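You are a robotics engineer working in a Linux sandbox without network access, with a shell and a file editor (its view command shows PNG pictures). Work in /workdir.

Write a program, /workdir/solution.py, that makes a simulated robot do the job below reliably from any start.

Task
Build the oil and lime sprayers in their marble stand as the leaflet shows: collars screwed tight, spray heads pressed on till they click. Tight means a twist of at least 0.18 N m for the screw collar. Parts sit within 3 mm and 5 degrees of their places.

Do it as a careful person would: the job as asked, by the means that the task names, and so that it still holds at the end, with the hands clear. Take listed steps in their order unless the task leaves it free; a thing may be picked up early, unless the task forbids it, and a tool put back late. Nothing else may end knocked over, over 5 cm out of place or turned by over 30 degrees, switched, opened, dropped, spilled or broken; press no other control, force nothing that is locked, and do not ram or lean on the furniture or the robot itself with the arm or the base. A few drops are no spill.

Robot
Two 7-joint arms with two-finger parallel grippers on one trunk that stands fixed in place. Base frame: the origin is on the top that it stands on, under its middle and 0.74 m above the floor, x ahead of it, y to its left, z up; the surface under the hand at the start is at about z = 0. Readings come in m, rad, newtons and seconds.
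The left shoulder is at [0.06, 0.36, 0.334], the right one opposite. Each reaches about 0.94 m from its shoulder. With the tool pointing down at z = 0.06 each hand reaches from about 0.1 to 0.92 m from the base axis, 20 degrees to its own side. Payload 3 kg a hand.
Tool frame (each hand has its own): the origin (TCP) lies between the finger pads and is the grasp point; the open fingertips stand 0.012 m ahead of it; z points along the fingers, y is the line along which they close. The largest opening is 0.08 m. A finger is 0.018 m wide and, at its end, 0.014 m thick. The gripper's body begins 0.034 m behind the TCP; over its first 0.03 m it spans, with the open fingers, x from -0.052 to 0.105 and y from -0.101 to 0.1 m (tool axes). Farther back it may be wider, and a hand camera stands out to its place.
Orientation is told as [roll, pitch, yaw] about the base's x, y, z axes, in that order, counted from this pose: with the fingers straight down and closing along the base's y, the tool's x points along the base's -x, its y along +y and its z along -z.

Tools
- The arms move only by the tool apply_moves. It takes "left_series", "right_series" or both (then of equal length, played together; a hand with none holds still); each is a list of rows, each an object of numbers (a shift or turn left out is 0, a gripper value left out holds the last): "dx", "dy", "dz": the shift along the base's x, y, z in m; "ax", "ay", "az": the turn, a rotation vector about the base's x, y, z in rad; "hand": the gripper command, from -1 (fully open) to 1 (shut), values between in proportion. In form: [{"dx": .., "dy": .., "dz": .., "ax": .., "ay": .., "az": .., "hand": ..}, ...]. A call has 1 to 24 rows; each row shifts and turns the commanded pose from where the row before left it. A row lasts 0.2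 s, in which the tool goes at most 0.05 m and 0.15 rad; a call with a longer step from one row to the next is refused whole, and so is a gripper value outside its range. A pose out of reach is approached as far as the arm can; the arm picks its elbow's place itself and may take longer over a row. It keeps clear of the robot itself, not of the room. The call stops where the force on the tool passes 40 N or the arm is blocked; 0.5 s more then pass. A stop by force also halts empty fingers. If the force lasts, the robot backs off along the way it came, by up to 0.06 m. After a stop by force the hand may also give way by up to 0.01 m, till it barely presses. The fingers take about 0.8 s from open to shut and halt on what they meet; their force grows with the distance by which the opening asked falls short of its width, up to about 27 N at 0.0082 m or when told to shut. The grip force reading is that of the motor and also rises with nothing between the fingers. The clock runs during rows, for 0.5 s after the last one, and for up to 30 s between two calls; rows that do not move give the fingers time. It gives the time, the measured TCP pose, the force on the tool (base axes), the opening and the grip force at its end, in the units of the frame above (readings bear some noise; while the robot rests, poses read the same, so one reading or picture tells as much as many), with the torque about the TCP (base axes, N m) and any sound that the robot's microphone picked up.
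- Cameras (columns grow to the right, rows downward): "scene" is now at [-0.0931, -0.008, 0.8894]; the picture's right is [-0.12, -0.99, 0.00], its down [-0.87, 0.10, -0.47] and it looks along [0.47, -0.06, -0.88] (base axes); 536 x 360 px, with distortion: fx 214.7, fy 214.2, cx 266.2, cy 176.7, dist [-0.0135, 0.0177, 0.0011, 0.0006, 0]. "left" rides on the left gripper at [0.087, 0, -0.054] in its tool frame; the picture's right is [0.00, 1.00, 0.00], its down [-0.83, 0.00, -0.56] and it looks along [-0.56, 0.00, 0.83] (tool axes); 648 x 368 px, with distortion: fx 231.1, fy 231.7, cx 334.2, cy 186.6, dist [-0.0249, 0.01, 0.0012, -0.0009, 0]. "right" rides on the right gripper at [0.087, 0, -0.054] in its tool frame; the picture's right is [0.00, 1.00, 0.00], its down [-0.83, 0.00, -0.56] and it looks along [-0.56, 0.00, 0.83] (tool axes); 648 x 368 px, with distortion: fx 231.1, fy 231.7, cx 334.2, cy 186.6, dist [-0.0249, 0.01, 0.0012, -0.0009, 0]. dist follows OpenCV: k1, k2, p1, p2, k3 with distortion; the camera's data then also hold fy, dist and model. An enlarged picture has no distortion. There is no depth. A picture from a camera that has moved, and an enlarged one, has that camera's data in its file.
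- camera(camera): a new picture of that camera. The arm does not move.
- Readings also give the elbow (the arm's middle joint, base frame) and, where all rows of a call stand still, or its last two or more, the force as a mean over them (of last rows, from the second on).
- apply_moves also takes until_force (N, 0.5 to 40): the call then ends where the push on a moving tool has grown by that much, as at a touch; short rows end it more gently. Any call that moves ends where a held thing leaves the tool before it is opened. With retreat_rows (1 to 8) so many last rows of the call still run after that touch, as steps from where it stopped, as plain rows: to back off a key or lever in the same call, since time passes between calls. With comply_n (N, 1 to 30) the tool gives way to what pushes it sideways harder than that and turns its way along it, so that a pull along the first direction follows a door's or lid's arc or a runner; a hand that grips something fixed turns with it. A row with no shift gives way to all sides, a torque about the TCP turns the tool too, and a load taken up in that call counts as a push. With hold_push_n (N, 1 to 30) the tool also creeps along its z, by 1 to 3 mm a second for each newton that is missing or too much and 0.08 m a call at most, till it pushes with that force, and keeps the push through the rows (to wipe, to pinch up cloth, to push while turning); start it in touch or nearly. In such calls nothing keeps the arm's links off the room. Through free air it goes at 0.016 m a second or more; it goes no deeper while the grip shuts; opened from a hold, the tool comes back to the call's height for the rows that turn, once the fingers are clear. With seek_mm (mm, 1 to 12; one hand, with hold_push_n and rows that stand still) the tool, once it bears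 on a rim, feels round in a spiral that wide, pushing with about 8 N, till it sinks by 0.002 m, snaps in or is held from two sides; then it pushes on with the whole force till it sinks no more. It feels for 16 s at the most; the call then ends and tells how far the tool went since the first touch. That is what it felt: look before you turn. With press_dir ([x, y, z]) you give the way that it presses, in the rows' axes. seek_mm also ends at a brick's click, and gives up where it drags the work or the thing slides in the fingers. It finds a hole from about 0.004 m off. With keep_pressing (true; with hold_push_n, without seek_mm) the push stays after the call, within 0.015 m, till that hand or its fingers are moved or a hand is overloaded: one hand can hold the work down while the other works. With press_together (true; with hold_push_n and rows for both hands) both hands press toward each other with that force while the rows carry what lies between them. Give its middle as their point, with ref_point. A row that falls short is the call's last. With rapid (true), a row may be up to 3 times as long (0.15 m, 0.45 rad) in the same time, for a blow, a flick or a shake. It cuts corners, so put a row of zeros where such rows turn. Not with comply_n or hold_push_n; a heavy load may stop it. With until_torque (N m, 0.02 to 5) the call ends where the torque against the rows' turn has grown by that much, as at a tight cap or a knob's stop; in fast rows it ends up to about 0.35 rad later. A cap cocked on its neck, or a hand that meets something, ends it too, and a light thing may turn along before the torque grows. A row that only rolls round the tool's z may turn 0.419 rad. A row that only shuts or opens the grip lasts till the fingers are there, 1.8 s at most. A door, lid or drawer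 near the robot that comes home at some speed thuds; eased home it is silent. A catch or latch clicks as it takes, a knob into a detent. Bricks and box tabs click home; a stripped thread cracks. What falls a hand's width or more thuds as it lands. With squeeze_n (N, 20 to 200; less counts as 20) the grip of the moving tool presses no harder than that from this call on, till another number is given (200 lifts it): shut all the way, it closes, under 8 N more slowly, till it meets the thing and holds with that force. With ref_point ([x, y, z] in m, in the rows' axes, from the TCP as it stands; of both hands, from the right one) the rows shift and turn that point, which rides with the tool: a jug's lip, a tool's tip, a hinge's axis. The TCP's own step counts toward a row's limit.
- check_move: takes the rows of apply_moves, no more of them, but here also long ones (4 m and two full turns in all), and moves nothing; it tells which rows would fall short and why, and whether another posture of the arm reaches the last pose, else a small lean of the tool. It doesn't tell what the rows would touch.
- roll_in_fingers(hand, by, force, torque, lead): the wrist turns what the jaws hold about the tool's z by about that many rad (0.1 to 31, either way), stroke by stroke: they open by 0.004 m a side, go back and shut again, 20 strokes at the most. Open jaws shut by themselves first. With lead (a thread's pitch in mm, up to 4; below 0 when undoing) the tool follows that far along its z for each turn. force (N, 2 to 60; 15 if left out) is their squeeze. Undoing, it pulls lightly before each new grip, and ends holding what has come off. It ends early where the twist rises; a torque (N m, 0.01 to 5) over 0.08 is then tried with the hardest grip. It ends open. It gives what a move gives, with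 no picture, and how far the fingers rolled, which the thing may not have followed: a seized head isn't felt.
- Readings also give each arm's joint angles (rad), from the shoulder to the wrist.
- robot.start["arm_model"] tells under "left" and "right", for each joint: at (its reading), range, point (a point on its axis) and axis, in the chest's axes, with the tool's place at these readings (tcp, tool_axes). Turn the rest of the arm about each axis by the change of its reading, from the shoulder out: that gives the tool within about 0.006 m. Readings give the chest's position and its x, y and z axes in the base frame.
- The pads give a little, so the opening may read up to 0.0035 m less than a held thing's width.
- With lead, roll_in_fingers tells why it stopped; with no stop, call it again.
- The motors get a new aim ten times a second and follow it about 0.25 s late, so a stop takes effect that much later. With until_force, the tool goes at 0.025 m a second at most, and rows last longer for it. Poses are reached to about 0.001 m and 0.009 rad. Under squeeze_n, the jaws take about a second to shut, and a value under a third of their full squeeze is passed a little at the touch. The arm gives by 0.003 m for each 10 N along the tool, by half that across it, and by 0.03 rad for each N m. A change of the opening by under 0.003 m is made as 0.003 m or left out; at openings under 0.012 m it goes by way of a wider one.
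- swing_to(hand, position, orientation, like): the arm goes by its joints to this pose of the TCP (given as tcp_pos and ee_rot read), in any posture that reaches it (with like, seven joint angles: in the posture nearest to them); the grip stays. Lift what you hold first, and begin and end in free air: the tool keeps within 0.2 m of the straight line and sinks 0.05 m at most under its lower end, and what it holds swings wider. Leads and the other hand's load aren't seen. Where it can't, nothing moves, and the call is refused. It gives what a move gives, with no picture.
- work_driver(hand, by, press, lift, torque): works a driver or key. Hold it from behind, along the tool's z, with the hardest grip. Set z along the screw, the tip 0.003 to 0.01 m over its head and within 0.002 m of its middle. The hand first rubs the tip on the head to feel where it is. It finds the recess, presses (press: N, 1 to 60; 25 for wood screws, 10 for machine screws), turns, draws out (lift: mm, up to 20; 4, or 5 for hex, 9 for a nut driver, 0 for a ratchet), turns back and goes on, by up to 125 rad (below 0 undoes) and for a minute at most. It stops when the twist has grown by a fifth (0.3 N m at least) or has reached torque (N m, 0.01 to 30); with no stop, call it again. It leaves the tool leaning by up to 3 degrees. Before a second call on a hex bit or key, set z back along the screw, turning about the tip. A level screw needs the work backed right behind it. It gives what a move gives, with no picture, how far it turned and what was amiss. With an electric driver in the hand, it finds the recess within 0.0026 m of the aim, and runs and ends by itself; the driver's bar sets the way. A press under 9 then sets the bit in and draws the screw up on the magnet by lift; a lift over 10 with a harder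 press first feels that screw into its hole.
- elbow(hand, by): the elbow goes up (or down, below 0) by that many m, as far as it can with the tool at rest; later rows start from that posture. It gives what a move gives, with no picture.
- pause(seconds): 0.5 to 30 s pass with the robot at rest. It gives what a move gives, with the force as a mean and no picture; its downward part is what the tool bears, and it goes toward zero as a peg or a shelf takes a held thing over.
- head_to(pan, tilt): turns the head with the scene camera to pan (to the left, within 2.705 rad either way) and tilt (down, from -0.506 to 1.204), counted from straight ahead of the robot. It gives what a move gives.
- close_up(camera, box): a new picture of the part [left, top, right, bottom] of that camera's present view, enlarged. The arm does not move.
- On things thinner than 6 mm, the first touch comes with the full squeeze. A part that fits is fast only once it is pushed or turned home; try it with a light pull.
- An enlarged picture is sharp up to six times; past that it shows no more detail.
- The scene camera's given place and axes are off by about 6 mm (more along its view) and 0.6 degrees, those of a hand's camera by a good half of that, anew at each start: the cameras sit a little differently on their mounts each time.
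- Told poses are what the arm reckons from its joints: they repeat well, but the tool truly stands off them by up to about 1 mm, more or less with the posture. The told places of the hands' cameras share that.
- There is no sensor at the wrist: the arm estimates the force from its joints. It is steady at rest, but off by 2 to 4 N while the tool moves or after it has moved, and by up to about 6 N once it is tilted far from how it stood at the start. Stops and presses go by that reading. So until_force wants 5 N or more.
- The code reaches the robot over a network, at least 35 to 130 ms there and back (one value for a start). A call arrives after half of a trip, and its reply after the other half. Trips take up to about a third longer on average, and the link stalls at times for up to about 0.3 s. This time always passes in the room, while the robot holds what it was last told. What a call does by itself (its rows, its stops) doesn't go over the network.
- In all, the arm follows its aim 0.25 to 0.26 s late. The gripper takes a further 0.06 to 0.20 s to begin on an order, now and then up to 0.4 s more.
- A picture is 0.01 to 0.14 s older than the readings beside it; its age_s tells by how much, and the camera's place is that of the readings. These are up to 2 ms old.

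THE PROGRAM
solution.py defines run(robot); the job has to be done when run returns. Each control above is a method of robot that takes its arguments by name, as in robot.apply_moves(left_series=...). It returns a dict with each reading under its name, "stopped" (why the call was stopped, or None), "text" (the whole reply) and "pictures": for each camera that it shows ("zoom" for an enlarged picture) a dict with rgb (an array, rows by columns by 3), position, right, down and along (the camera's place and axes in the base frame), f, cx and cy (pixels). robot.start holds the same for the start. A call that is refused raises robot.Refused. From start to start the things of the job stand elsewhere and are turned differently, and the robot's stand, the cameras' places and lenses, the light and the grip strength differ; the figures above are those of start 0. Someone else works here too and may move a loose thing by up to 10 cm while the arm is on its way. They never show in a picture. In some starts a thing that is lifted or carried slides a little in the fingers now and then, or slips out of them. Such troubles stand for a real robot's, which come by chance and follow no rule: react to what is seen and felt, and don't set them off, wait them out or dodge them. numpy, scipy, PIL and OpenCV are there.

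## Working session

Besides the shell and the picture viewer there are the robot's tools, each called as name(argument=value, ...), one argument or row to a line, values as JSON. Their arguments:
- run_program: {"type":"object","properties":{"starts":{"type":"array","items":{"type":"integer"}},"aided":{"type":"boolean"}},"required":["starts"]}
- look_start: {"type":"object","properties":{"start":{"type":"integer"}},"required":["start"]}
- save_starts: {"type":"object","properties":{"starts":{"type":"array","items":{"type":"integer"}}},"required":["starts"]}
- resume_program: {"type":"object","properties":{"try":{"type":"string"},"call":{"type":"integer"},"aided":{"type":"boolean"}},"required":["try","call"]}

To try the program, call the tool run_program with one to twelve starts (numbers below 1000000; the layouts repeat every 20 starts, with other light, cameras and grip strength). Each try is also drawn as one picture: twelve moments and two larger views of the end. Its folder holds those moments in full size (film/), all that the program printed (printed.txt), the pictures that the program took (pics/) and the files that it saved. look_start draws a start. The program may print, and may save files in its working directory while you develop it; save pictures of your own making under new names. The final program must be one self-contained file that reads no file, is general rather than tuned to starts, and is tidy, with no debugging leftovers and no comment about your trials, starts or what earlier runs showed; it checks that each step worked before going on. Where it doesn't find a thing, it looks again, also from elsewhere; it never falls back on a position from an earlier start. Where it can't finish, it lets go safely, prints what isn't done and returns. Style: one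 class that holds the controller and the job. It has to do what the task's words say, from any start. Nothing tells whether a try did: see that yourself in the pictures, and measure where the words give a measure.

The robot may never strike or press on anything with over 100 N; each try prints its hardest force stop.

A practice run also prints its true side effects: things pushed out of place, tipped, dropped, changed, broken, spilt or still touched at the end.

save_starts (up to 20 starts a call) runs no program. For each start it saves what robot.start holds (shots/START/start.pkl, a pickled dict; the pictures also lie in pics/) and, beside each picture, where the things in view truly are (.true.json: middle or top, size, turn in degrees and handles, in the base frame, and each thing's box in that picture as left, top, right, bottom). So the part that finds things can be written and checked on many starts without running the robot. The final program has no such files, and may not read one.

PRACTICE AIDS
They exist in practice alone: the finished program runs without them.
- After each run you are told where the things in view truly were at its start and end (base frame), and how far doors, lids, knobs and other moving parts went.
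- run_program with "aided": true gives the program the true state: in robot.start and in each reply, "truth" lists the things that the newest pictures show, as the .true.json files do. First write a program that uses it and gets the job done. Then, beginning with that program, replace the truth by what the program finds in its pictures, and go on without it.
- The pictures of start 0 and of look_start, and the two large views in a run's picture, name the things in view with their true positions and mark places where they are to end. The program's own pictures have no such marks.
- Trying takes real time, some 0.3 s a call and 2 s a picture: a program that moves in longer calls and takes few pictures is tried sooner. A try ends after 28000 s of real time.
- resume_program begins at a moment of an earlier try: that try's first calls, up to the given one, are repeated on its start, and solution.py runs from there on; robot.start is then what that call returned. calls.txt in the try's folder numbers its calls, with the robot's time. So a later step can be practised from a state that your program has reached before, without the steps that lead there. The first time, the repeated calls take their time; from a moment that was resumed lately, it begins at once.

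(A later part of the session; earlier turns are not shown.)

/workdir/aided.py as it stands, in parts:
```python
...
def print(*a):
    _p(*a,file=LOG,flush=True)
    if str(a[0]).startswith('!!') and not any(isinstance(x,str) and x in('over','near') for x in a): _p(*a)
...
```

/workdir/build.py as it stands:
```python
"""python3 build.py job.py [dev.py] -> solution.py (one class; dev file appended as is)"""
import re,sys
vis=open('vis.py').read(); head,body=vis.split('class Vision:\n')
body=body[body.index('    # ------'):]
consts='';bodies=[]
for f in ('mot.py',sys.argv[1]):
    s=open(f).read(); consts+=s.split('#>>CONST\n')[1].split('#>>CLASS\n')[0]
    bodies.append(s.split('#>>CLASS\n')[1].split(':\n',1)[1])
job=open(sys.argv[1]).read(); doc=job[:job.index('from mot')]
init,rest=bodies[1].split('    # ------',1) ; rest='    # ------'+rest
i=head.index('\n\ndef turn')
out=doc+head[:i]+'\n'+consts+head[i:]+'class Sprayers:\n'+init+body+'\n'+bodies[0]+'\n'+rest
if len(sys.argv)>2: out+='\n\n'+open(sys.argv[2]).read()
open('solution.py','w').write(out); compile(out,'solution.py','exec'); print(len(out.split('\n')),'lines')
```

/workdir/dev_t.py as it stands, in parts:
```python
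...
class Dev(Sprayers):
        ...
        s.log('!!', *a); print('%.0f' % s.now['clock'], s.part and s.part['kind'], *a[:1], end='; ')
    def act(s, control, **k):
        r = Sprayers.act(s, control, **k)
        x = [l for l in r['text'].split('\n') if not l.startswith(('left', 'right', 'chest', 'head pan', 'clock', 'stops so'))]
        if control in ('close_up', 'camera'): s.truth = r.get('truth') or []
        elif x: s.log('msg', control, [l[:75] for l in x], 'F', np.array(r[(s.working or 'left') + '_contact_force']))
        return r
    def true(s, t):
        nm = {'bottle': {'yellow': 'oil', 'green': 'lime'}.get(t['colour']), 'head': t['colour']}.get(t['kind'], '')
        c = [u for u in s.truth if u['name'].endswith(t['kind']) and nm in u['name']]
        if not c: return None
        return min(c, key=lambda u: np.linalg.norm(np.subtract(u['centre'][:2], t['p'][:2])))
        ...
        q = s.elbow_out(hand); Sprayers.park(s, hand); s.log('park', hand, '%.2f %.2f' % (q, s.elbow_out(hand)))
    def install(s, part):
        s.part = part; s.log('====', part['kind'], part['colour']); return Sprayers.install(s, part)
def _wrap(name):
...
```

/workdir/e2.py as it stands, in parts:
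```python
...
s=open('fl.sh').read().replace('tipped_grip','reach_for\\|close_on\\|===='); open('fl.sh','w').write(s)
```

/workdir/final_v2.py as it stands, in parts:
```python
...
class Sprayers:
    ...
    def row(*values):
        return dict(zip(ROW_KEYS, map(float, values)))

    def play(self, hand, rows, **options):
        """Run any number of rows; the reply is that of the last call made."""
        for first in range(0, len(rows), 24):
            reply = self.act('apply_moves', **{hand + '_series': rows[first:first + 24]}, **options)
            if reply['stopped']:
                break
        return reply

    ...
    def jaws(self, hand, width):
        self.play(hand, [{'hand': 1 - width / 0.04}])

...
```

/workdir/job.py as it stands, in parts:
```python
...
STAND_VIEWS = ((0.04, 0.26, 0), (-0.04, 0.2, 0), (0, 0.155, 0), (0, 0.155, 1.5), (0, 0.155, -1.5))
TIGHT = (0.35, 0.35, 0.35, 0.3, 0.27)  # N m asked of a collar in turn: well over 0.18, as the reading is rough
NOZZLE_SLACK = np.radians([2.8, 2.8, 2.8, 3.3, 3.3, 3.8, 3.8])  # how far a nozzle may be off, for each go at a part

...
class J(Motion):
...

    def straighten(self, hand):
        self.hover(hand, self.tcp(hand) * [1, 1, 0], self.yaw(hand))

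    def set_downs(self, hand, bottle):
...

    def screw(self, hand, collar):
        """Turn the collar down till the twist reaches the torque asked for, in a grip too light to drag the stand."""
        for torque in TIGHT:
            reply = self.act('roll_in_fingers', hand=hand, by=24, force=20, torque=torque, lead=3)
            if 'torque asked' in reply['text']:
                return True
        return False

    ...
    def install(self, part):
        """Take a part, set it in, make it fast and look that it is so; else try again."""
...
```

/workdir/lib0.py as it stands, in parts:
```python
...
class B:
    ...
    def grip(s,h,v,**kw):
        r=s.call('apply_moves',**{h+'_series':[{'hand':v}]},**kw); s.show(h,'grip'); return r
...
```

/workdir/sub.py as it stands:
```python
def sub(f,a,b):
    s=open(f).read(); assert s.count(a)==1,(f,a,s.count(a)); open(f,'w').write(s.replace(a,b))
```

run_program(
  starts=[219,214,67,70,81,97],
  aided=true,
)

```text
start 219: the program ran to its end; ended at 600 s after 262 calls; force stops 0; side effects: none; picture: runs/061_start219/film.png
truly, at the start (base frame, m): marble stand middle [0.249, -0.09, 0.015], turned 158.0 degrees; oil sprayer bottle middle [0.317, 0.167, 0.056], turned -90.0 degrees; spray pump middle [0.302, -0.252, 0.074], turned -84.0 degrees; lime juice bottle middle [0.317, 0.077, 0.056], turned -90.0 degrees; spray pump middle [0.31, -0.324, 0.074], turned -84.0 degrees; screw collar middle [0.212, -0.258, 0.012], turned -84.0 degrees; yellow spray head middle [0.229, 0.082, 0.013], turned -90.0 degrees; screw collar middle [0.221, -0.338, 0.012], turned -84.0 degrees; green spray head middle [0.229, 0.162, 0.013], turned -90.0 degrees; sprayer leaflet middle [0.525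, -0.096, 0.133], turned -90.0 degrees; orange napkin middle [0.414, -0.525, 0.019], its own corners [[0.477, -0.49, 0.018], [0.509, -0.611, 0.021], [0.394, -0.645, 0.001], [0.337, -0.42, 0.001]], 38% lying open; pump holder middle [0.306, -0.288, 0.056], turned -84.0 degrees; grey tray middle [0.277, 0.122, 0.007], turned -90.0 degrees; black tray middle [0.261, -0.293, 0.007], turned -84.0 degrees
truly, at the end (base frame, m): marble stand middle [0.249, -0.09, 0.015], turned 158.0 degrees; oil sprayer bottle middle [0.283, -0.104, 0.06], turned -24.0 degrees; spray pump middle [0.283, -0.104, 0.079], turned -113.0 degrees; lime juice bottle middle [0.214, -0.076, 0.06], turned -114.0 degrees; spray pump middle [0.214, -0.077, 0.079], turned -108.0 degrees; screw collar middle [0.283, -0.104, 0.109], turned 78.0 degrees; yellow spray head middle [0.229, 0.082, 0.013], turned -90.0 degrees; screw collar middle [0.214, -0.076, 0.109], turned -101.0 degrees; green spray head middle [0.229, 0.162, 0.013], turned -90.0 degrees
| True  158.0 > rel 102.0 stand 158.0 > rel 102.0 stand 158.0 | True  158.0 > rel 14.0 stand 158.0 > rel 13.0 stand 158.0

start 214: the program ran to its end; ended at 579 s after 237 calls; force stops 0; side effects: none; picture: runs/061_start214/film.png
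truly, at the start (base frame, m): marble stand middle [0.36, 0.036, 0.015], turned -173.0 degrees; oil sprayer bottle middle [0.361, 0.261, 0.056], turned -92.0 degrees; spray pump middle [0.364, -0.151, 0.074], turned -93.0 degrees; lime juice bottle middle [0.357, 0.171, 0.056], turned -92.0 degrees; spray pump middle [0.36, -0.223, 0.074], turned -93.0 degrees; screw collar middle [0.274, -0.142, 0.012], turned -93.0 degrees; yellow spray head middle [0.269, 0.18, 0.013], turned -92.0 degrees; screw collar middle [0.27, -0.221, 0.012], turned -93.0 degrees; green spray head middle [0.272, 0.26, 0.013], turned -92.0 degrees; sprayer leaflet middle [0.572, -0.031, 0.133], turned -92.0 degrees; pump holder middle [0.362, -0.187, 0.056], turned -93.0 degrees; black tray middle [0.317, -0.184, 0.007], turned -93.0 degrees; orange napkin middle [0.464, -0.425, 0.019], its own corners [[0.526, -0.39, 0.018], [0.559, -0.511, 0.021], [0.444, -0.545, 0.001], [0.387, -0.32, 0.001]], 38% lying open; grey tray middle [0.319, 0.218, 0.007], turned -92.0 degrees
truly, at the end (base frame, m): marble stand middle [0.36, 0.037, 0.015], turned -175.0 degrees; oil sprayer bottle middle [0.397, 0.04, 0.06], turned 4.0 degrees; spray pump middle [0.397, 0.04, 0.079], turned -90.0 degrees; lime juice bottle middle [0.323, 0.033, 0.06], turned -86.0 degrees; spray pump middle [0.323, 0.033, 0.079], turned -87.0 degrees; screw collar middle [0.397, 0.04, 0.109], turned 127.0 degrees; yellow spray head middle [0.269, 0.18, 0.013], turned -92.0 degrees; screw collar middle [0.323, 0.033, 0.109], turned -106.0 degrees; green spray head middle [0.272, 0.26, 0.013], turned -92.0 degrees
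| True  -173.0 > rel 123.0 stand -173.0 > rel 123.0 stand -174.0 | True  -174.0 > rel -20.0 stand -175.0 > rel -20.0 stand -175.0

start 67: the program ran to its end; ended at 529 s after 237 calls; force stops 0; side effects: none; picture: runs/061_start67/film.png
truly, at the start (base frame, m): marble stand middle [0.343, -0.035, 0.015], turned 77.0 degrees; oil sprayer bottle middle [0.365, 0.22, 0.056], turned -90.0 degrees; spray pump middle [0.372, -0.216, 0.074], turned -89.0 degrees; lime juice bottle middle [0.365, 0.13, 0.056], turned -90.0 degrees; spray pump middle [0.372, -0.288, 0.074], turned -89.0 degrees; screw collar middle [0.282, -0.213, 0.012], turned -89.0 degrees; yellow spray head middle [0.277, 0.135, 0.013], turned -90.0 degrees; screw collar middle [0.283, -0.293, 0.012], turned -89.0 degrees; green spray head middle [0.277, 0.215, 0.013], turned -90.0 degrees; sprayer leaflet middle [0.564, -0.048, 0.133], turned -94.0 degrees; grey tray middle [0.325, 0.175, 0.007], turned -90.0 degrees; pump holder middle [0.372, -0.252, 0.056], turned -89.0 degrees; orange napkin middle [0.464, -0.475, 0.019], its own corners [[0.527, -0.44, 0.018], [0.559, -0.561, 0.021], [0.444, -0.595, 0.001], [0.387, -0.37, 0.001]], 38% lying open; black tray middle [0.327, -0.252, 0.007], turned -89.0 degrees
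truly, at the end (base frame, m): marble stand middle [0.343, -0.035, 0.015], turned 77.0 degrees; oil sprayer bottle middle [0.334, -0.071, 0.06], turned -15.0 degrees; spray pump middle [0.335, -0.072, 0.079], turned -100.0 degrees; lime juice bottle middle [0.351, 0.001, 0.06], turned -105.0 degrees; spray pump middle [0.351, 0.001, 0.079], turned -14.0 degrees; screw collar middle [0.334, -0.071, 0.109], turned -83.0 degrees; yellow spray head middle [0.277, 0.135, 0.013], turned -90.0 degrees; screw collar middle [0.351, 0.001, 0.109], turned 180.0 degrees; green spray head middle [0.277, 0.215, 0.013], turned -90.0 degrees
| True  77.0 > rel -67.0 stand 77.0 > rel -68.0 stand 77.0 | True  77.0 > rel -75.0 stand 77.0 > rel 285.0 stand 77.0

start 70: the program ran to its end; ended at 742 s after 244 calls; force stops 0; side effects: none; picture: runs/061_start70/film.png
truly, at the start (base frame, m): marble stand middle [0.297, 0.01, 0.015], turned 136.0 degrees; oil sprayer bottle middle [0.364, 0.261, 0.056], turned -95.0 degrees; spray pump middle [0.371, -0.152, 0.074], turned -92.0 degrees; lime juice bottle middle [0.356, 0.171, 0.056], turned -95.0 degrees; spray pump middle [0.368, -0.224, 0.074], turned -92.0 degrees; screw collar middle [0.281, -0.144, 0.012], turned -92.0 degrees; yellow spray head middle [0.269, 0.183, 0.013], turned -95.0 degrees; screw collar middle [0.278, -0.224, 0.012], turned -92.0 degrees; green spray head middle [0.276, 0.263, 0.013], turned -95.0 degrees; sprayer leaflet middle [0.566, -0.017, 0.133], turned -89.0 degrees; pump holder middle [0.369, -0.188, 0.056], turned -92.0 degrees; orange napkin middle [0.464, -0.425, 0.019], its own corners [[0.526, -0.39, 0.018], [0.559, -0.511, 0.021], [0.444, -0.545, 0.001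], [0.387, -0.32, 0.001]], 38% lying open; black tray middle [0.324, -0.186, 0.007], turned -92.0 degrees; grey tray middle [0.32, 0.219, 0.007], turned -95.0 degrees
truly, at the end (base frame, m): marble stand middle [0.297, 0.01, 0.015], turned 135.0 degrees; oil sprayer bottle middle [0.323, -0.016, 0.06], turned -47.0 degrees; spray pump middle [0.271, 0.037, 0.079], turned -51.0 degrees; lime juice bottle middle [0.27, 0.037, 0.06], turned -137.0 degrees; spray pump middle [0.323, -0.015, 0.079], turned -136.0 degrees; screw collar middle [0.27, 0.037, 0.109], turned -117.0 degrees; yellow spray head middle [0.269, 0.183, 0.013], turned -95.0 degrees; screw collar middle [0.323, -0.016, 0.109], turned 56.0 degrees; green spray head middle [0.276, 0.263, 0.013], turned -95.0 degrees
| True  136.0 > rel 103.0 stand 135.0 > rel 103.0 stand 135.0 | True  135.0 > rel 20.0 stand 135.0 > rel 20.0 stand 135.0

start 81: the program ran to its end; ended at 598 s after 251 calls; force stops 0; side effects: none; picture: runs/061_start81/film.png
truly, at the start (base frame, m): marble stand middle [0.288, -0.035, 0.015], turned -14.0 degrees; oil sprayer bottle middle [0.365, 0.27, 0.056], turned -90.0 degrees; spray pump middle [0.357, -0.166, 0.074], turned -87.0 degrees; lime juice bottle middle [0.365, 0.18, 0.056], turned -90.0 degrees; spray pump middle [0.36, -0.238, 0.074], turned -87.0 degrees; screw collar middle [0.266, -0.167, 0.012], turned -87.0 degrees; yellow spray head middle [0.277, 0.185, 0.013], turned -90.0 degrees; screw collar middle [0.27, -0.246, 0.012], turned -87.0 degrees; green spray head middle [0.277, 0.265, 0.013], turned -90.0 degrees; pump holder middle [0.358, -0.202, 0.056], turned -87.0 degrees; orange napkin middle [0.464, -0.425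, 0.019], its own corners [[0.526, -0.39, 0.018], [0.559, -0.511, 0.021], [0.444, -0.545, 0.001], [0.387, -0.32, 0.001]], 38% lying open; sprayer leaflet middle [0.57, -0.005, 0.133], turned -81.0 degrees; black tray middle [0.313, -0.204, 0.007], turned -87.0 degrees; grey tray middle [0.325, 0.225, 0.007], turned -90.0 degrees
truly, at the end (base frame, m): marble stand middle [0.287, -0.035, 0.015], turned -15.0 degrees; oil sprayer bottle middle [0.252, -0.026, 0.06], turned -107.0 degrees; spray pump middle [0.323, -0.045, 0.079], turned -108.0 degrees; lime juice bottle middle [0.323, -0.045, 0.06], turned -107.0 degrees; spray pump middle [0.252, -0.026, 0.079], turned -104.0 degrees; screw collar middle [0.252, -0.026, 0.109], turned -90.0 degrees; yellow spray head middle [0.277, 0.185, 0.013], turned -90.0 degrees; screw collar middle [0.323, -0.045, 0.109], turned 87.0 degrees; green spray head middle [0.277, 0.265, 0.013], turned -90.0 degrees
| True  -14.0 > rel 21.0 stand -14.0 > rel 17.0 stand -15.0 | True  -15.0 > rel 196.0 stand -15.0 > rel 194.0 stand -15.0

start 97: the program ran to its end; ended at 574 s after 255 calls; force stops 0; side effects: none; picture: runs/061_start97/film.png
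truly, at the start (base frame, m): marble stand middle [0.294, -0.011, 0.015], turned -169.0 degrees; oil sprayer bottle middle [0.299, 0.22, 0.056], turned -88.0 degrees; spray pump middle [0.32, -0.219, 0.074], turned -90.0 degrees; lime juice bottle middle [0.302, 0.13, 0.056], turned -88.0 degrees; spray pump middle [0.32, -0.291, 0.074], turned -90.0 degrees; screw collar middle [0.23, -0.215, 0.012], turned -90.0 degrees; yellow spray head middle [0.214, 0.132, 0.013], turned -88.0 degrees; screw collar middle [0.23, -0.295, 0.012], turned -90.0 degrees; green spray head middle [0.211, 0.212, 0.013], turned -88.0 degrees; sprayer leaflet middle [0.527, -0.118, 0.133], turned -91.0 degrees; pump holder middle [0.32, -0.255, 0.056], turned -90.0 degrees; orange napkin middle [0.414, -0.475, 0.019], its own corners [[0.476, -0.44, 0.018], [0.509, -0.561, 0.021], [0.394, -0.595, 0.001], [0.337, -0.37, 0.001]], 38% lying open; grey tray middle [0.26, 0.174, 0.007], turned -88.0 degrees; black tray middle [0.275, -0.255, 0.007], turned -90.0 degrees
truly, at the end (base frame, m): marble stand middle [0.294, -0.011, 0.015], turned -169.0 degrees; oil sprayer bottle middle [0.331, -0.004, 0.06], turned -81.0 degrees; spray pump middle [0.258, -0.018, 0.079], turned -82.0 degrees; lime juice bottle middle [0.258, -0.018, 0.06], turned -81.0 degrees; spray pump middle [0.33, -0.004, 0.079], turned -81.0 degrees; screw collar middle [0.331, -0.004, 0.109], turned 119.0 degrees; yellow spray head middle [0.214, 0.132, 0.013], turned -88.0 degrees; screw collar middle [0.258, -0.018, 0.109], turned -84.0 degrees; green spray head middle [0.211, 0.212, 0.013], turned -88.0 degrees
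| True  -169.0 > rel 203.0 stand -169.0 > rel 200.0 stand -169.0 | True  -169.0 > rel -3.0 stand -169.0 > rel -3.0 stand -169.0
```

```bash
cd /workdir && for s in 219 214 67 70 81 97; do echo "-- $s"; grep "msg roll" runs/061_start$s/log.txt | sed 's/msg roll_in_fingers//; s/fingers rolled//; s/the twist at the wrist rose to the //' | cut -c1-170; done; grep -n "roll_in" runs/061_start81/calls.txt runs/061_start97/calls.txt; ls runs | grep "^026"; grep -l "until_torque" *.py
```

```text
-- 219
 374.4    [': 17.279', 'strokes: 7'] F [ 1.4 -0.3  1.6]
 421.4    [': 3.211', 'strokes: 5', 'stopped: torque asked for'] F [ 2.  -0.4 -0.3]
 442.4   [': 0.593', 'strokes: 2'] F [ 1.9 -0.9 -0.5]
 558.2    [': 19.373', 'strokes: 8', 'stopped: torque asked for'] F [ 1.4 -3.6  0.4]
 579.8   [': 0.593', 'strokes: 3'] F [1.  0.7 1.3]
-- 214
 348.4    [': 17.453', 'strokes: 7'] F [ 0.5 -1.   0.8]
 375.6    [': 2.007', 'strokes: 3', 'stopped: torque asked for'] F [ 1.  -1.8  1. ]
 404.3   [': 0.593', 'strokes: 3'] F [-0.3 -0.5  1.3]
 543.9    [': 19.146', 'strokes: 8', 'stopped: torque asked for'] F [ 1.3 -0.7  1.6]
 565.6   [': 0.593', 'strokes: 2'] F [-0.7 -0.8 -1. ]
-- 67
 332.6    [': 19.844', 'strokes: 9', 'stopped: torque asked for'] F [-2.  -1.8  2.8]
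 360.0   [': 0.593', 'strokes: 4'] F [-1.8  1.   3.4]
 470.7    [': 18.85', 'strokes: 7'] F [-2.8 -1.4  2.1]
 496.0    [': 1.03', 'strokes: 2', 'stopped: torque asked for'] F [-1.6 -0.5  4.8]
 516.9   [': 0.593', 'strokes: 2'] F [-1.2  0.1  1.4]
-- 70
 340.9    [': 16.93', 'strokes: 6'] F [ 0.9 -1.1 -0.3]
 410.7    [': 12.409', 'strokes: 7'] F [ 1.1 -1.1 -0.6]
 480.8    [': 12.584', 'strokes: 6'] F [ 1.3 -1.7 -0.8]
 504.9    [': 0.524', 'strokes: 2', 'stopped: torque asked for'] F [ 1.2 -2.  -0.4]
 525.2   [': 0.593', 'strokes: 2'] F [ 1.  -1.   0.4]
 637.4    [': 19.199', 'strokes: 7'] F [ 1.1 -1.7 -1.5]
 707.3    [': 5.358', 'strokes: 8', 'stopped: torque asked for'] F [ 1.4 -1.6 -1.8]
 728.1   [': 0.593', 'strokes: 2'] F [ 2.5 -1.4  0.6]
-- 81
 376.6    [': 19.775', 'strokes: 8', 'stopped: torque asked for'] F [0.4 0.3 0.1]
 405.7   [': 0.576', 'strokes: 4', 'stopped: it turns too hard, or the strokes slip, at about 0.65 N m'] F [ 0.3 -0.2  0.8]
 521.5    [': 17.279', 'strokes: 7'] F [-0.2 -1.9 -0.7]
 550.9    [': 3.089', 'strokes: 3', 'stopped: torque asked for'] F [-0.5 -0.9 -0.3]
 579.5   [': 0.593', 'strokes: 3'] F [ 0.6 -0.4 -1.2]
-- 97
 349.8    [': 17.802', 'strokes: 7'] F [-1.4 -1.1 -0.3]
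 377.7    [': 2.566', 'strokes: 3', 'stopped: torque asked for'] F [-0.3 -1.4  0.2]
 406.8   [': 0.593', 'strokes: 4', 'stopped: it turns too hard, or the strokes slip, at about 0.62 N m'] F [-1.3 -0.1  0.4]
 535.7    [': 19.408', 'strokes: 8', 'stopped: torque asked for'] F [-0.2 -1.5 -0.5]
 556.6   [': 0.593', 'strokes: 2'] F [-0.2 -1.6 -0.1]
runs/061_start81/calls.txt:201:201 376.6 s roll_in_fingers
runs/061_start81/calls.txt:203:203 405.7 s roll_in_fingers
runs/061_start81/calls.txt:238:238 521.5 s roll_in_fingers
runs/061_start81/calls.txt:239:239 550.9 s roll_in_fingers
runs/061_start81/calls.txt:241:241 579.5 s roll_in_fingers
runs/061_start97/calls.txt:197:197 349.8 s roll_in_fingers
runs/061_start97/calls.txt:198:198 377.7 s roll_in_fingers
runs/061_start97/calls.txt:200:200 406.8 s roll_in_fingers
runs/061_start97/calls.txt:243:243 535.7 s roll_in_fingers
runs/061_start97/calls.txt:245:245 556.6 s roll_in_fingers
026_start46
```

```bash
cd /workdir && cat > solution.py <<'E'
import numpy as np
def run(robot):
    st = robot.start
    hand = min(('left', 'right'), key=lambda h: st[h + '_tcp_pos'][2])
    go = lambda rows: robot.apply_moves(**{hand + '_series': rows})
    def state():
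        t = robot.camera(camera=hand)['truth']
        c = max((u for u in t if 'collar' in u['name']), key=lambda u: u['centre'][2]); b = [u for u in t if 'oil' in u['name']][0]; s = [u for u in t if 'stand' in u['name']][0]
        return '%d/%d' % (c['yaw'] - b['yaw'], s['yaw'])
    print(st[hand + '_joint angles'], st[hand + '_gripper_width'])
    go([{'az': 0.1}] * 4); base = []
    for k in range(4):
        r = go([{'az': -0.014}, {}, {}, {}]); base.append(r[hand + '_ft_torque'][2])
    print('base', base)
    r = robot.apply_moves(**{hand + '_series': [{'hand': 1}]}, squeeze_n=200); print('grip', r[hand + '_grasp_force'], r[hand + '_ft_torque'][2], state())
    for k in range(16):
        r = go([{'az': -0.014}, {}, {}, {}]); print('%.1f %.2f %s' % (np.degrees(r[hand + '_ee_rot'][2]), r[hand + '_ft_torque'][2], state()), end=' | ')
    go([{'hand': -0.3}])
E
```

```text
(no output)
```

resume_program(
  try="061_start81",
  call=201,
  aided=true,
)

```text
start 81: the program ran to its end; ended at 412 s after 40 calls; force stops 0; side effects: none; picture: runs/062_start81/film.png
truly, at the start (base frame, m): marble stand middle [0.288, -0.035, 0.015], turned -14.0 degrees; oil sprayer bottle middle [0.365, 0.27, 0.056], turned -90.0 degrees; spray pump middle [0.357, -0.166, 0.074], turned -87.0 degrees; lime juice bottle middle [0.365, 0.18, 0.056], turned -90.0 degrees; spray pump middle [0.36, -0.238, 0.074], turned -87.0 degrees; screw collar middle [0.266, -0.167, 0.012], turned -87.0 degrees; yellow spray head middle [0.277, 0.185, 0.013], turned -90.0 degrees; screw collar middle [0.27, -0.246, 0.012], turned -87.0 degrees; green spray head middle [0.277, 0.265, 0.013], turned -90.0 degrees; pump holder middle [0.358, -0.202, 0.056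], turned -87.0 degrees; orange napkin middle [0.464, -0.425, 0.019], its own corners [[0.526, -0.39, 0.018], [0.559, -0.511, 0.021], [0.444, -0.545, 0.001], [0.387, -0.32, 0.001]], 38% lying open; sprayer leaflet middle [0.57, -0.005, 0.133], turned -81.0 degrees; black tray middle [0.313, -0.204, 0.007], turned -87.0 degrees; grey tray middle [0.325, 0.225, 0.007], turned -90.0 degrees
truly, at the end (base frame, m): marble stand middle [0.287, -0.035, 0.015], turned -15.0 degrees; oil sprayer bottle middle [0.252, -0.026, 0.06], turned -107.0 degrees; spray pump middle [0.323, -0.044, 0.079], turned -103.0 degrees; lime juice bottle middle [0.324, -0.044, 0.06], turned -105.0 degrees; spray pump middle [0.252, -0.026, 0.079], turned -105.0 degrees; screw collar middle [0.252, -0.026, 0.109], turned -88.0 degrees; yellow spray head middle [0.277, 0.185, 0.013], turned -90.0 degrees; screw collar middle [0.27, -0.246, 0.012], turned -87.0 degrees; green spray head middle [0.277, 0.265, 0.013], turned -90.0 degrees; pump holder middle [0.358, -0.203, 0.056], turned -87.0 degrees; black tray middle [0.313, -0.204, 0.007], turned -87.0 degrees; grey tray middle [0.325, 0.225, 0.007], turned -90.0 degrees; sprayer leaflet middle [0.57, -0.005, 0.133], turned -81.0 degrees
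[-0.316, 0.485, 1.309, 2.564, -0.878, 0.635, -2.168] 0.0511
base [0.09, 0.07, 0.08, 0.13]
grip 41.8 0.12 21/-14
155.5 0.19 21/-14 | 154.8 0.21 21/-14 | 154.0 0.14 22/-14 | 153.3 0.26 21/-14 | 152.8 0.44 20/-14 | 152.2 0.41 20/-14 | 151.4 0.37 21/-14 | 150.6 0.36 20/-14 | 149.5 0.43 20/-14 | 148.9 0.32 20/-15 | 148.1 0.39 19/-15 | 147.3 0.37 19/-15 | 146.4 0.36 19/-15 | 145.5 0.38 19/-15 | 144.9 0.34 19/-15 | 143.9 0.33 18/-15 |
```

```bash
cd /workdir && python3 - <<'E'
from sub import sub
sub('job.py','''        """Turn the collar down till the twist reaches the torque asked for, in a grip too light to drag the stand."""
        for torque in TIGHT:
            reply = self.act('roll_in_fingers', hand=hand, by=24, force=20, torque=torque, lead=3)
            if 'torque asked' in reply['text']:
                return True
''','''        """Run the collar down till the twist reaches the torque asked for, then nip it up in the hardest grip."""
        for force, torque in TIGHT:
            reply = self.act('roll_in_fingers', hand=hand, by=24, force=force, torque=torque, lead=3)
            if 'torque asked' in reply['text']:
                self.jaws(hand, 0)
                self.play(hand, [self.row(0, 0, 0, 0, 0, -0.025)] * 8)
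                return True
''')
sub('job.py','''TIGHT = (0.35, 0.35, 0.35, 0.3, 0.27)  # N m asked of a collar in turn: well over 0.18, as the reading is rough
''','''# Goes at a collar: the squeeze in N, at first too light to drag the stand round, and the twist asked
# for in N m, well over 0.18 as its reading is rough.
TIGHT = ((20, 0.35), (20, 0.35), (60, 0.35), (60, 0.35), (60, 0.3), (60, 0.27))
''')
s=open('dev_t.py').read()
i=s.index('    def screw(s'); j=s.index('    def install(s, part):\n        if part')
s=s[:i]+'''    def act(s, control, **k):
        r = Dev.act(s, control, **k)
        if control == 'roll_in_fingers': print('T' if 'torque asked' in r['text'] else 'n', end='')
        if 'torque asked' in r['text']: print('', s.state(s.working, s.part), end=' ')
        return r
    def screw(s, hand, part):
        print('|', s.state(hand, part).split('stand')[1], end=' '); ok = Dev.screw(s, hand, part)
        print('>', s.state(hand, part), 'g%.0f Tz%.2f q7 %.1f' % (s.now[hand + '_grasp_force'], s.now[hand + '_ft_torque'][2], s.now[hand + '_joint angles'][6]), end=' ')
        return ok
'''+s[j:]
open('dev_t.py','w').write(s)
E
python3 build.py job.py dev_t.py
```

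```text
1445 lines
```

run_program(
  starts=[219,70,81,97],
  aided=true,
)

```text
start 219: the program ran to its end; ended at 587 s after 273 calls; force stops 0; side effects: none; picture: runs/063_start219/film.png
truly, at the start (base frame, m): marble stand middle [0.249, -0.09, 0.015], turned 158.0 degrees; oil sprayer bottle middle [0.317, 0.167, 0.056], turned -90.0 degrees; spray pump middle [0.302, -0.252, 0.074], turned -84.0 degrees; lime juice bottle middle [0.317, 0.077, 0.056], turned -90.0 degrees; spray pump middle [0.31, -0.324, 0.074], turned -84.0 degrees; screw collar middle [0.212, -0.258, 0.012], turned -84.0 degrees; yellow spray head middle [0.229, 0.082, 0.013], turned -90.0 degrees; screw collar middle [0.221, -0.338, 0.012], turned -84.0 degrees; green spray head middle [0.229, 0.162, 0.013], turned -90.0 degrees; sprayer leaflet middle [0.525, -0.096, 0.133], turned -90.0 degrees; orange napkin middle [0.414, -0.525, 0.019], its own corners [[0.477, -0.49, 0.018], [0.509, -0.611, 0.021], [0.394, -0.645, 0.001], [0.337, -0.42, 0.001]], 38% lying open; pump holder middle [0.306, -0.288, 0.056], turned -84.0 degrees; grey tray middle [0.277, 0.122, 0.007], turned -90.0 degrees; black tray middle [0.261, -0.293, 0.007], turned -84.0 degrees
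truly, at the end (base frame, m): marble stand middle [0.249, -0.09, 0.015], turned 158.0 degrees; oil sprayer bottle middle [0.283, -0.104, 0.06], turned -24.0 degrees; spray pump middle [0.283, -0.104, 0.079], turned -114.0 degrees; lime juice bottle middle [0.214, -0.076, 0.06], turned -114.0 degrees; spray pump middle [0.215, -0.076, 0.079], turned -111.0 degrees; screw collar middle [0.283, -0.104, 0.109], turned 86.0 degrees; yellow spray head middle [0.229, 0.082, 0.013], turned -90.0 degrees; screw collar middle [0.214, -0.076, 0.109], turned -105.0 degrees; green spray head middle [0.229, 0.162, 0.013], turned -90.0 degrees
|  158.0 nT rel 114.0 stand 158.0 > rel 110.0 stand 158.0 g41 Tz0.69 q7 -2.1 |  158.0 nT rel 11.0 stand 158.0 > rel 9.0 stand 158.0 g41 Tz0.28 q7 1.1

start 70: the program ran to its end; ended at 621 s after 252 calls; force stops 0; side effects: none; picture: runs/063_start70/film.png
truly, at the start (base frame, m): marble stand middle [0.297, 0.01, 0.015], turned 136.0 degrees; oil sprayer bottle middle [0.364, 0.261, 0.056], turned -95.0 degrees; spray pump middle [0.371, -0.152, 0.074], turned -92.0 degrees; lime juice bottle middle [0.356, 0.171, 0.056], turned -95.0 degrees; spray pump middle [0.368, -0.224, 0.074], turned -92.0 degrees; screw collar middle [0.281, -0.144, 0.012], turned -92.0 degrees; yellow spray head middle [0.269, 0.183, 0.013], turned -95.0 degrees; screw collar middle [0.278, -0.224, 0.012], turned -92.0 degrees; green spray head middle [0.276, 0.263, 0.013], turned -95.0 degrees; sprayer leaflet middle [0.566, -0.017, 0.133], turned -89.0 degrees; pump holder middle [0.369, -0.188, 0.056], turned -92.0 degrees; orange napkin middle [0.464, -0.425, 0.019], its own corners [[0.526, -0.39, 0.018], [0.559,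 -0.511, 0.021], [0.444, -0.545, 0.001], [0.387, -0.32, 0.001]], 38% lying open; black tray middle [0.324, -0.186, 0.007], turned -92.0 degrees; grey tray middle [0.32, 0.219, 0.007], turned -95.0 degrees
truly, at the end (base frame, m): marble stand middle [0.297, 0.01, 0.015], turned 134.0 degrees; oil sprayer bottle middle [0.323, -0.016, 0.06], turned -48.0 degrees; spray pump middle [0.271, 0.036, 0.079], turned -52.0 degrees; lime juice bottle middle [0.271, 0.036, 0.06], turned -138.0 degrees; spray pump middle [0.323, -0.016, 0.079], turned -136.0 degrees; screw collar middle [0.271, 0.036, 0.109], turned -121.0 degrees; yellow spray head middle [0.269, 0.183, 0.013], turned -95.0 degrees; screw collar middle [0.323, -0.016, 0.109], turned 58.0 degrees; green spray head middle [0.276, 0.263, 0.013], turned -95.0 degrees
|  136.0 nT rel 106.0 stand 136.0 > rel 105.0 stand 136.0 g36 Tz0.01 q7 -1.9 |  136.0 nnT rel 17.0 stand 134.0 > rel 17.0 stand 134.0 g37 Tz0.19 q7 -1.5

start 81: the program ran to its end; ended at 531 s after 252 calls; force stops 0; side effects: none; picture: runs/063_start81/film.png
truly, at the start (base frame, m): marble stand middle [0.288, -0.035, 0.015], turned -14.0 degrees; oil sprayer bottle middle [0.365, 0.27, 0.056], turned -90.0 degrees; spray pump middle [0.357, -0.166, 0.074], turned -87.0 degrees; lime juice bottle middle [0.365, 0.18, 0.056], turned -90.0 degrees; spray pump middle [0.36, -0.238, 0.074], turned -87.0 degrees; screw collar middle [0.266, -0.167, 0.012], turned -87.0 degrees; yellow spray head middle [0.277, 0.185, 0.013], turned -90.0 degrees; screw collar middle [0.27, -0.246, 0.012], turned -87.0 degrees; green spray head middle [0.277, 0.265, 0.013], turned -90.0 degrees; pump holder middle [0.358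, -0.202, 0.056], turned -87.0 degrees; orange napkin middle [0.464, -0.425, 0.019], its own corners [[0.526, -0.39, 0.018], [0.559, -0.511, 0.021], [0.444, -0.545, 0.001], [0.387, -0.32, 0.001]], 38% lying open; sprayer leaflet middle [0.57, -0.005, 0.133], turned -81.0 degrees; black tray middle [0.313, -0.204, 0.007], turned -87.0 degrees; grey tray middle [0.325, 0.225, 0.007], turned -90.0 degrees
truly, at the end (base frame, m): marble stand middle [0.287, -0.035, 0.015], turned -15.0 degrees; oil sprayer bottle middle [0.252, -0.026, 0.06], turned -107.0 degrees; spray pump middle [0.252, -0.026, 0.079], turned -98.0 degrees; lime juice bottle middle [0.323, -0.045, 0.06], turned -107.0 degrees; spray pump middle [0.324, -0.045, 0.079], turned -106.0 degrees; screw collar middle [0.252, -0.026, 0.109], turned -91.0 degrees; yellow spray head middle [0.277, 0.185, 0.013], turned -90.0 degrees; screw collar middle [0.323, -0.045, 0.109], turned 86.0 degrees; green spray head middle [0.277, 0.265, 0.013], turned -90.0 degrees
|  -14.0 T rel 19.0 stand -14.0 > rel 16.0 stand -15.0 g42 Tz0.57 q7 -2.2 |  -15.0 nT rel 195.0 stand -15.0 > rel 193.0 stand -15.0 g42 Tz0.45 q7 -0.8

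start 97: the program ran to its end; ended at 517 s after 249 calls; force stops 0; side effects: none; picture: runs/063_start97/film.png
truly, at the start (base frame, m): marble stand middle [0.294, -0.011, 0.015], turned -169.0 degrees; oil sprayer bottle middle [0.299, 0.22, 0.056], turned -88.0 degrees; spray pump middle [0.32, -0.219, 0.074], turned -90.0 degrees; lime juice bottle middle [0.302, 0.13, 0.056], turned -88.0 degrees; spray pump middle [0.32, -0.291, 0.074], turned -90.0 degrees; screw collar middle [0.23, -0.215, 0.012], turned -90.0 degrees; yellow spray head middle [0.214, 0.132, 0.013], turned -88.0 degrees; screw collar middle [0.23, -0.295, 0.012], turned -90.0 degrees; green spray head middle [0.211, 0.212, 0.013], turned -88.0 degrees; sprayer leaflet middle [0.527, -0.118, 0.133], turned -91.0 degrees; pump holder middle [0.32, -0.255, 0.056], turned -90.0 degrees; orange napkin middle [0.414, -0.475, 0.019], its own corners [[0.476, -0.44, 0.018], [0.509, -0.561, 0.021], [0.394, -0.595, 0.001], [0.337, -0.37, 0.001]], 38% lying open; grey tray middle [0.26, 0.174, 0.007], turned -88.0 degrees; black tray middle [0.275, -0.255, 0.007], turned -90.0 degrees
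truly, at the end (base frame, m): marble stand middle [0.294, -0.011, 0.015], turned -170.0 degrees; oil sprayer bottle middle [0.331, -0.005, 0.06], turned -82.0 degrees; spray pump middle [0.258, -0.018, 0.079], turned -98.0 degrees; lime juice bottle middle [0.258, -0.018, 0.06], turned -82.0 degrees; spray pump middle [0.331, -0.005, 0.079], turned -78.0 degrees; screw collar middle [0.331, -0.005, 0.109], turned 119.0 degrees; yellow spray head middle [0.214, 0.132, 0.013], turned -88.0 degrees; screw collar middle [0.258, -0.018, 0.109], turned -73.0 degrees; green spray head middle [0.211, 0.212, 0.013], turned -88.0 degrees
|  -169.0 nT rel 204.0 stand -169.0 > rel 200.0 stand -169.0 g41 Tz0.64 q7 -2.8 |  -169.0 T rel 15.0 stand -169.0 > rel 9.0 stand -170.0 g41 Tz0.51 q7 -1.9
```

```bash
cd /workdir && python3 - <<'E'
from sub import sub
sub('job.py','[self.row(0, 0, 0, 0, 0, -0.025)] * 8','[self.row(0, 0, 0, 0, 0, -0.025)] * 11')
sub('job.py','''    def straighten(self, hand):
''','''    def straighten(self, hand):
        """Lift the hand clear and let it point straight down."""
''')
E
python3 build.py job.py && cp solution.py final_v3.py && awk 'length>120{print FNR": "length}' solution.py; grep -n "print(\|open(\|truth\|pickle" solution.py
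```

```text
1356 lines
1349:            print(f'Stopped: {trouble}.')
1350:            print('Not done: ' + ', '.join(f'{SPRAYERS[colour][0]} {kind}' for kind, colour in self.to_do) + '.')
```

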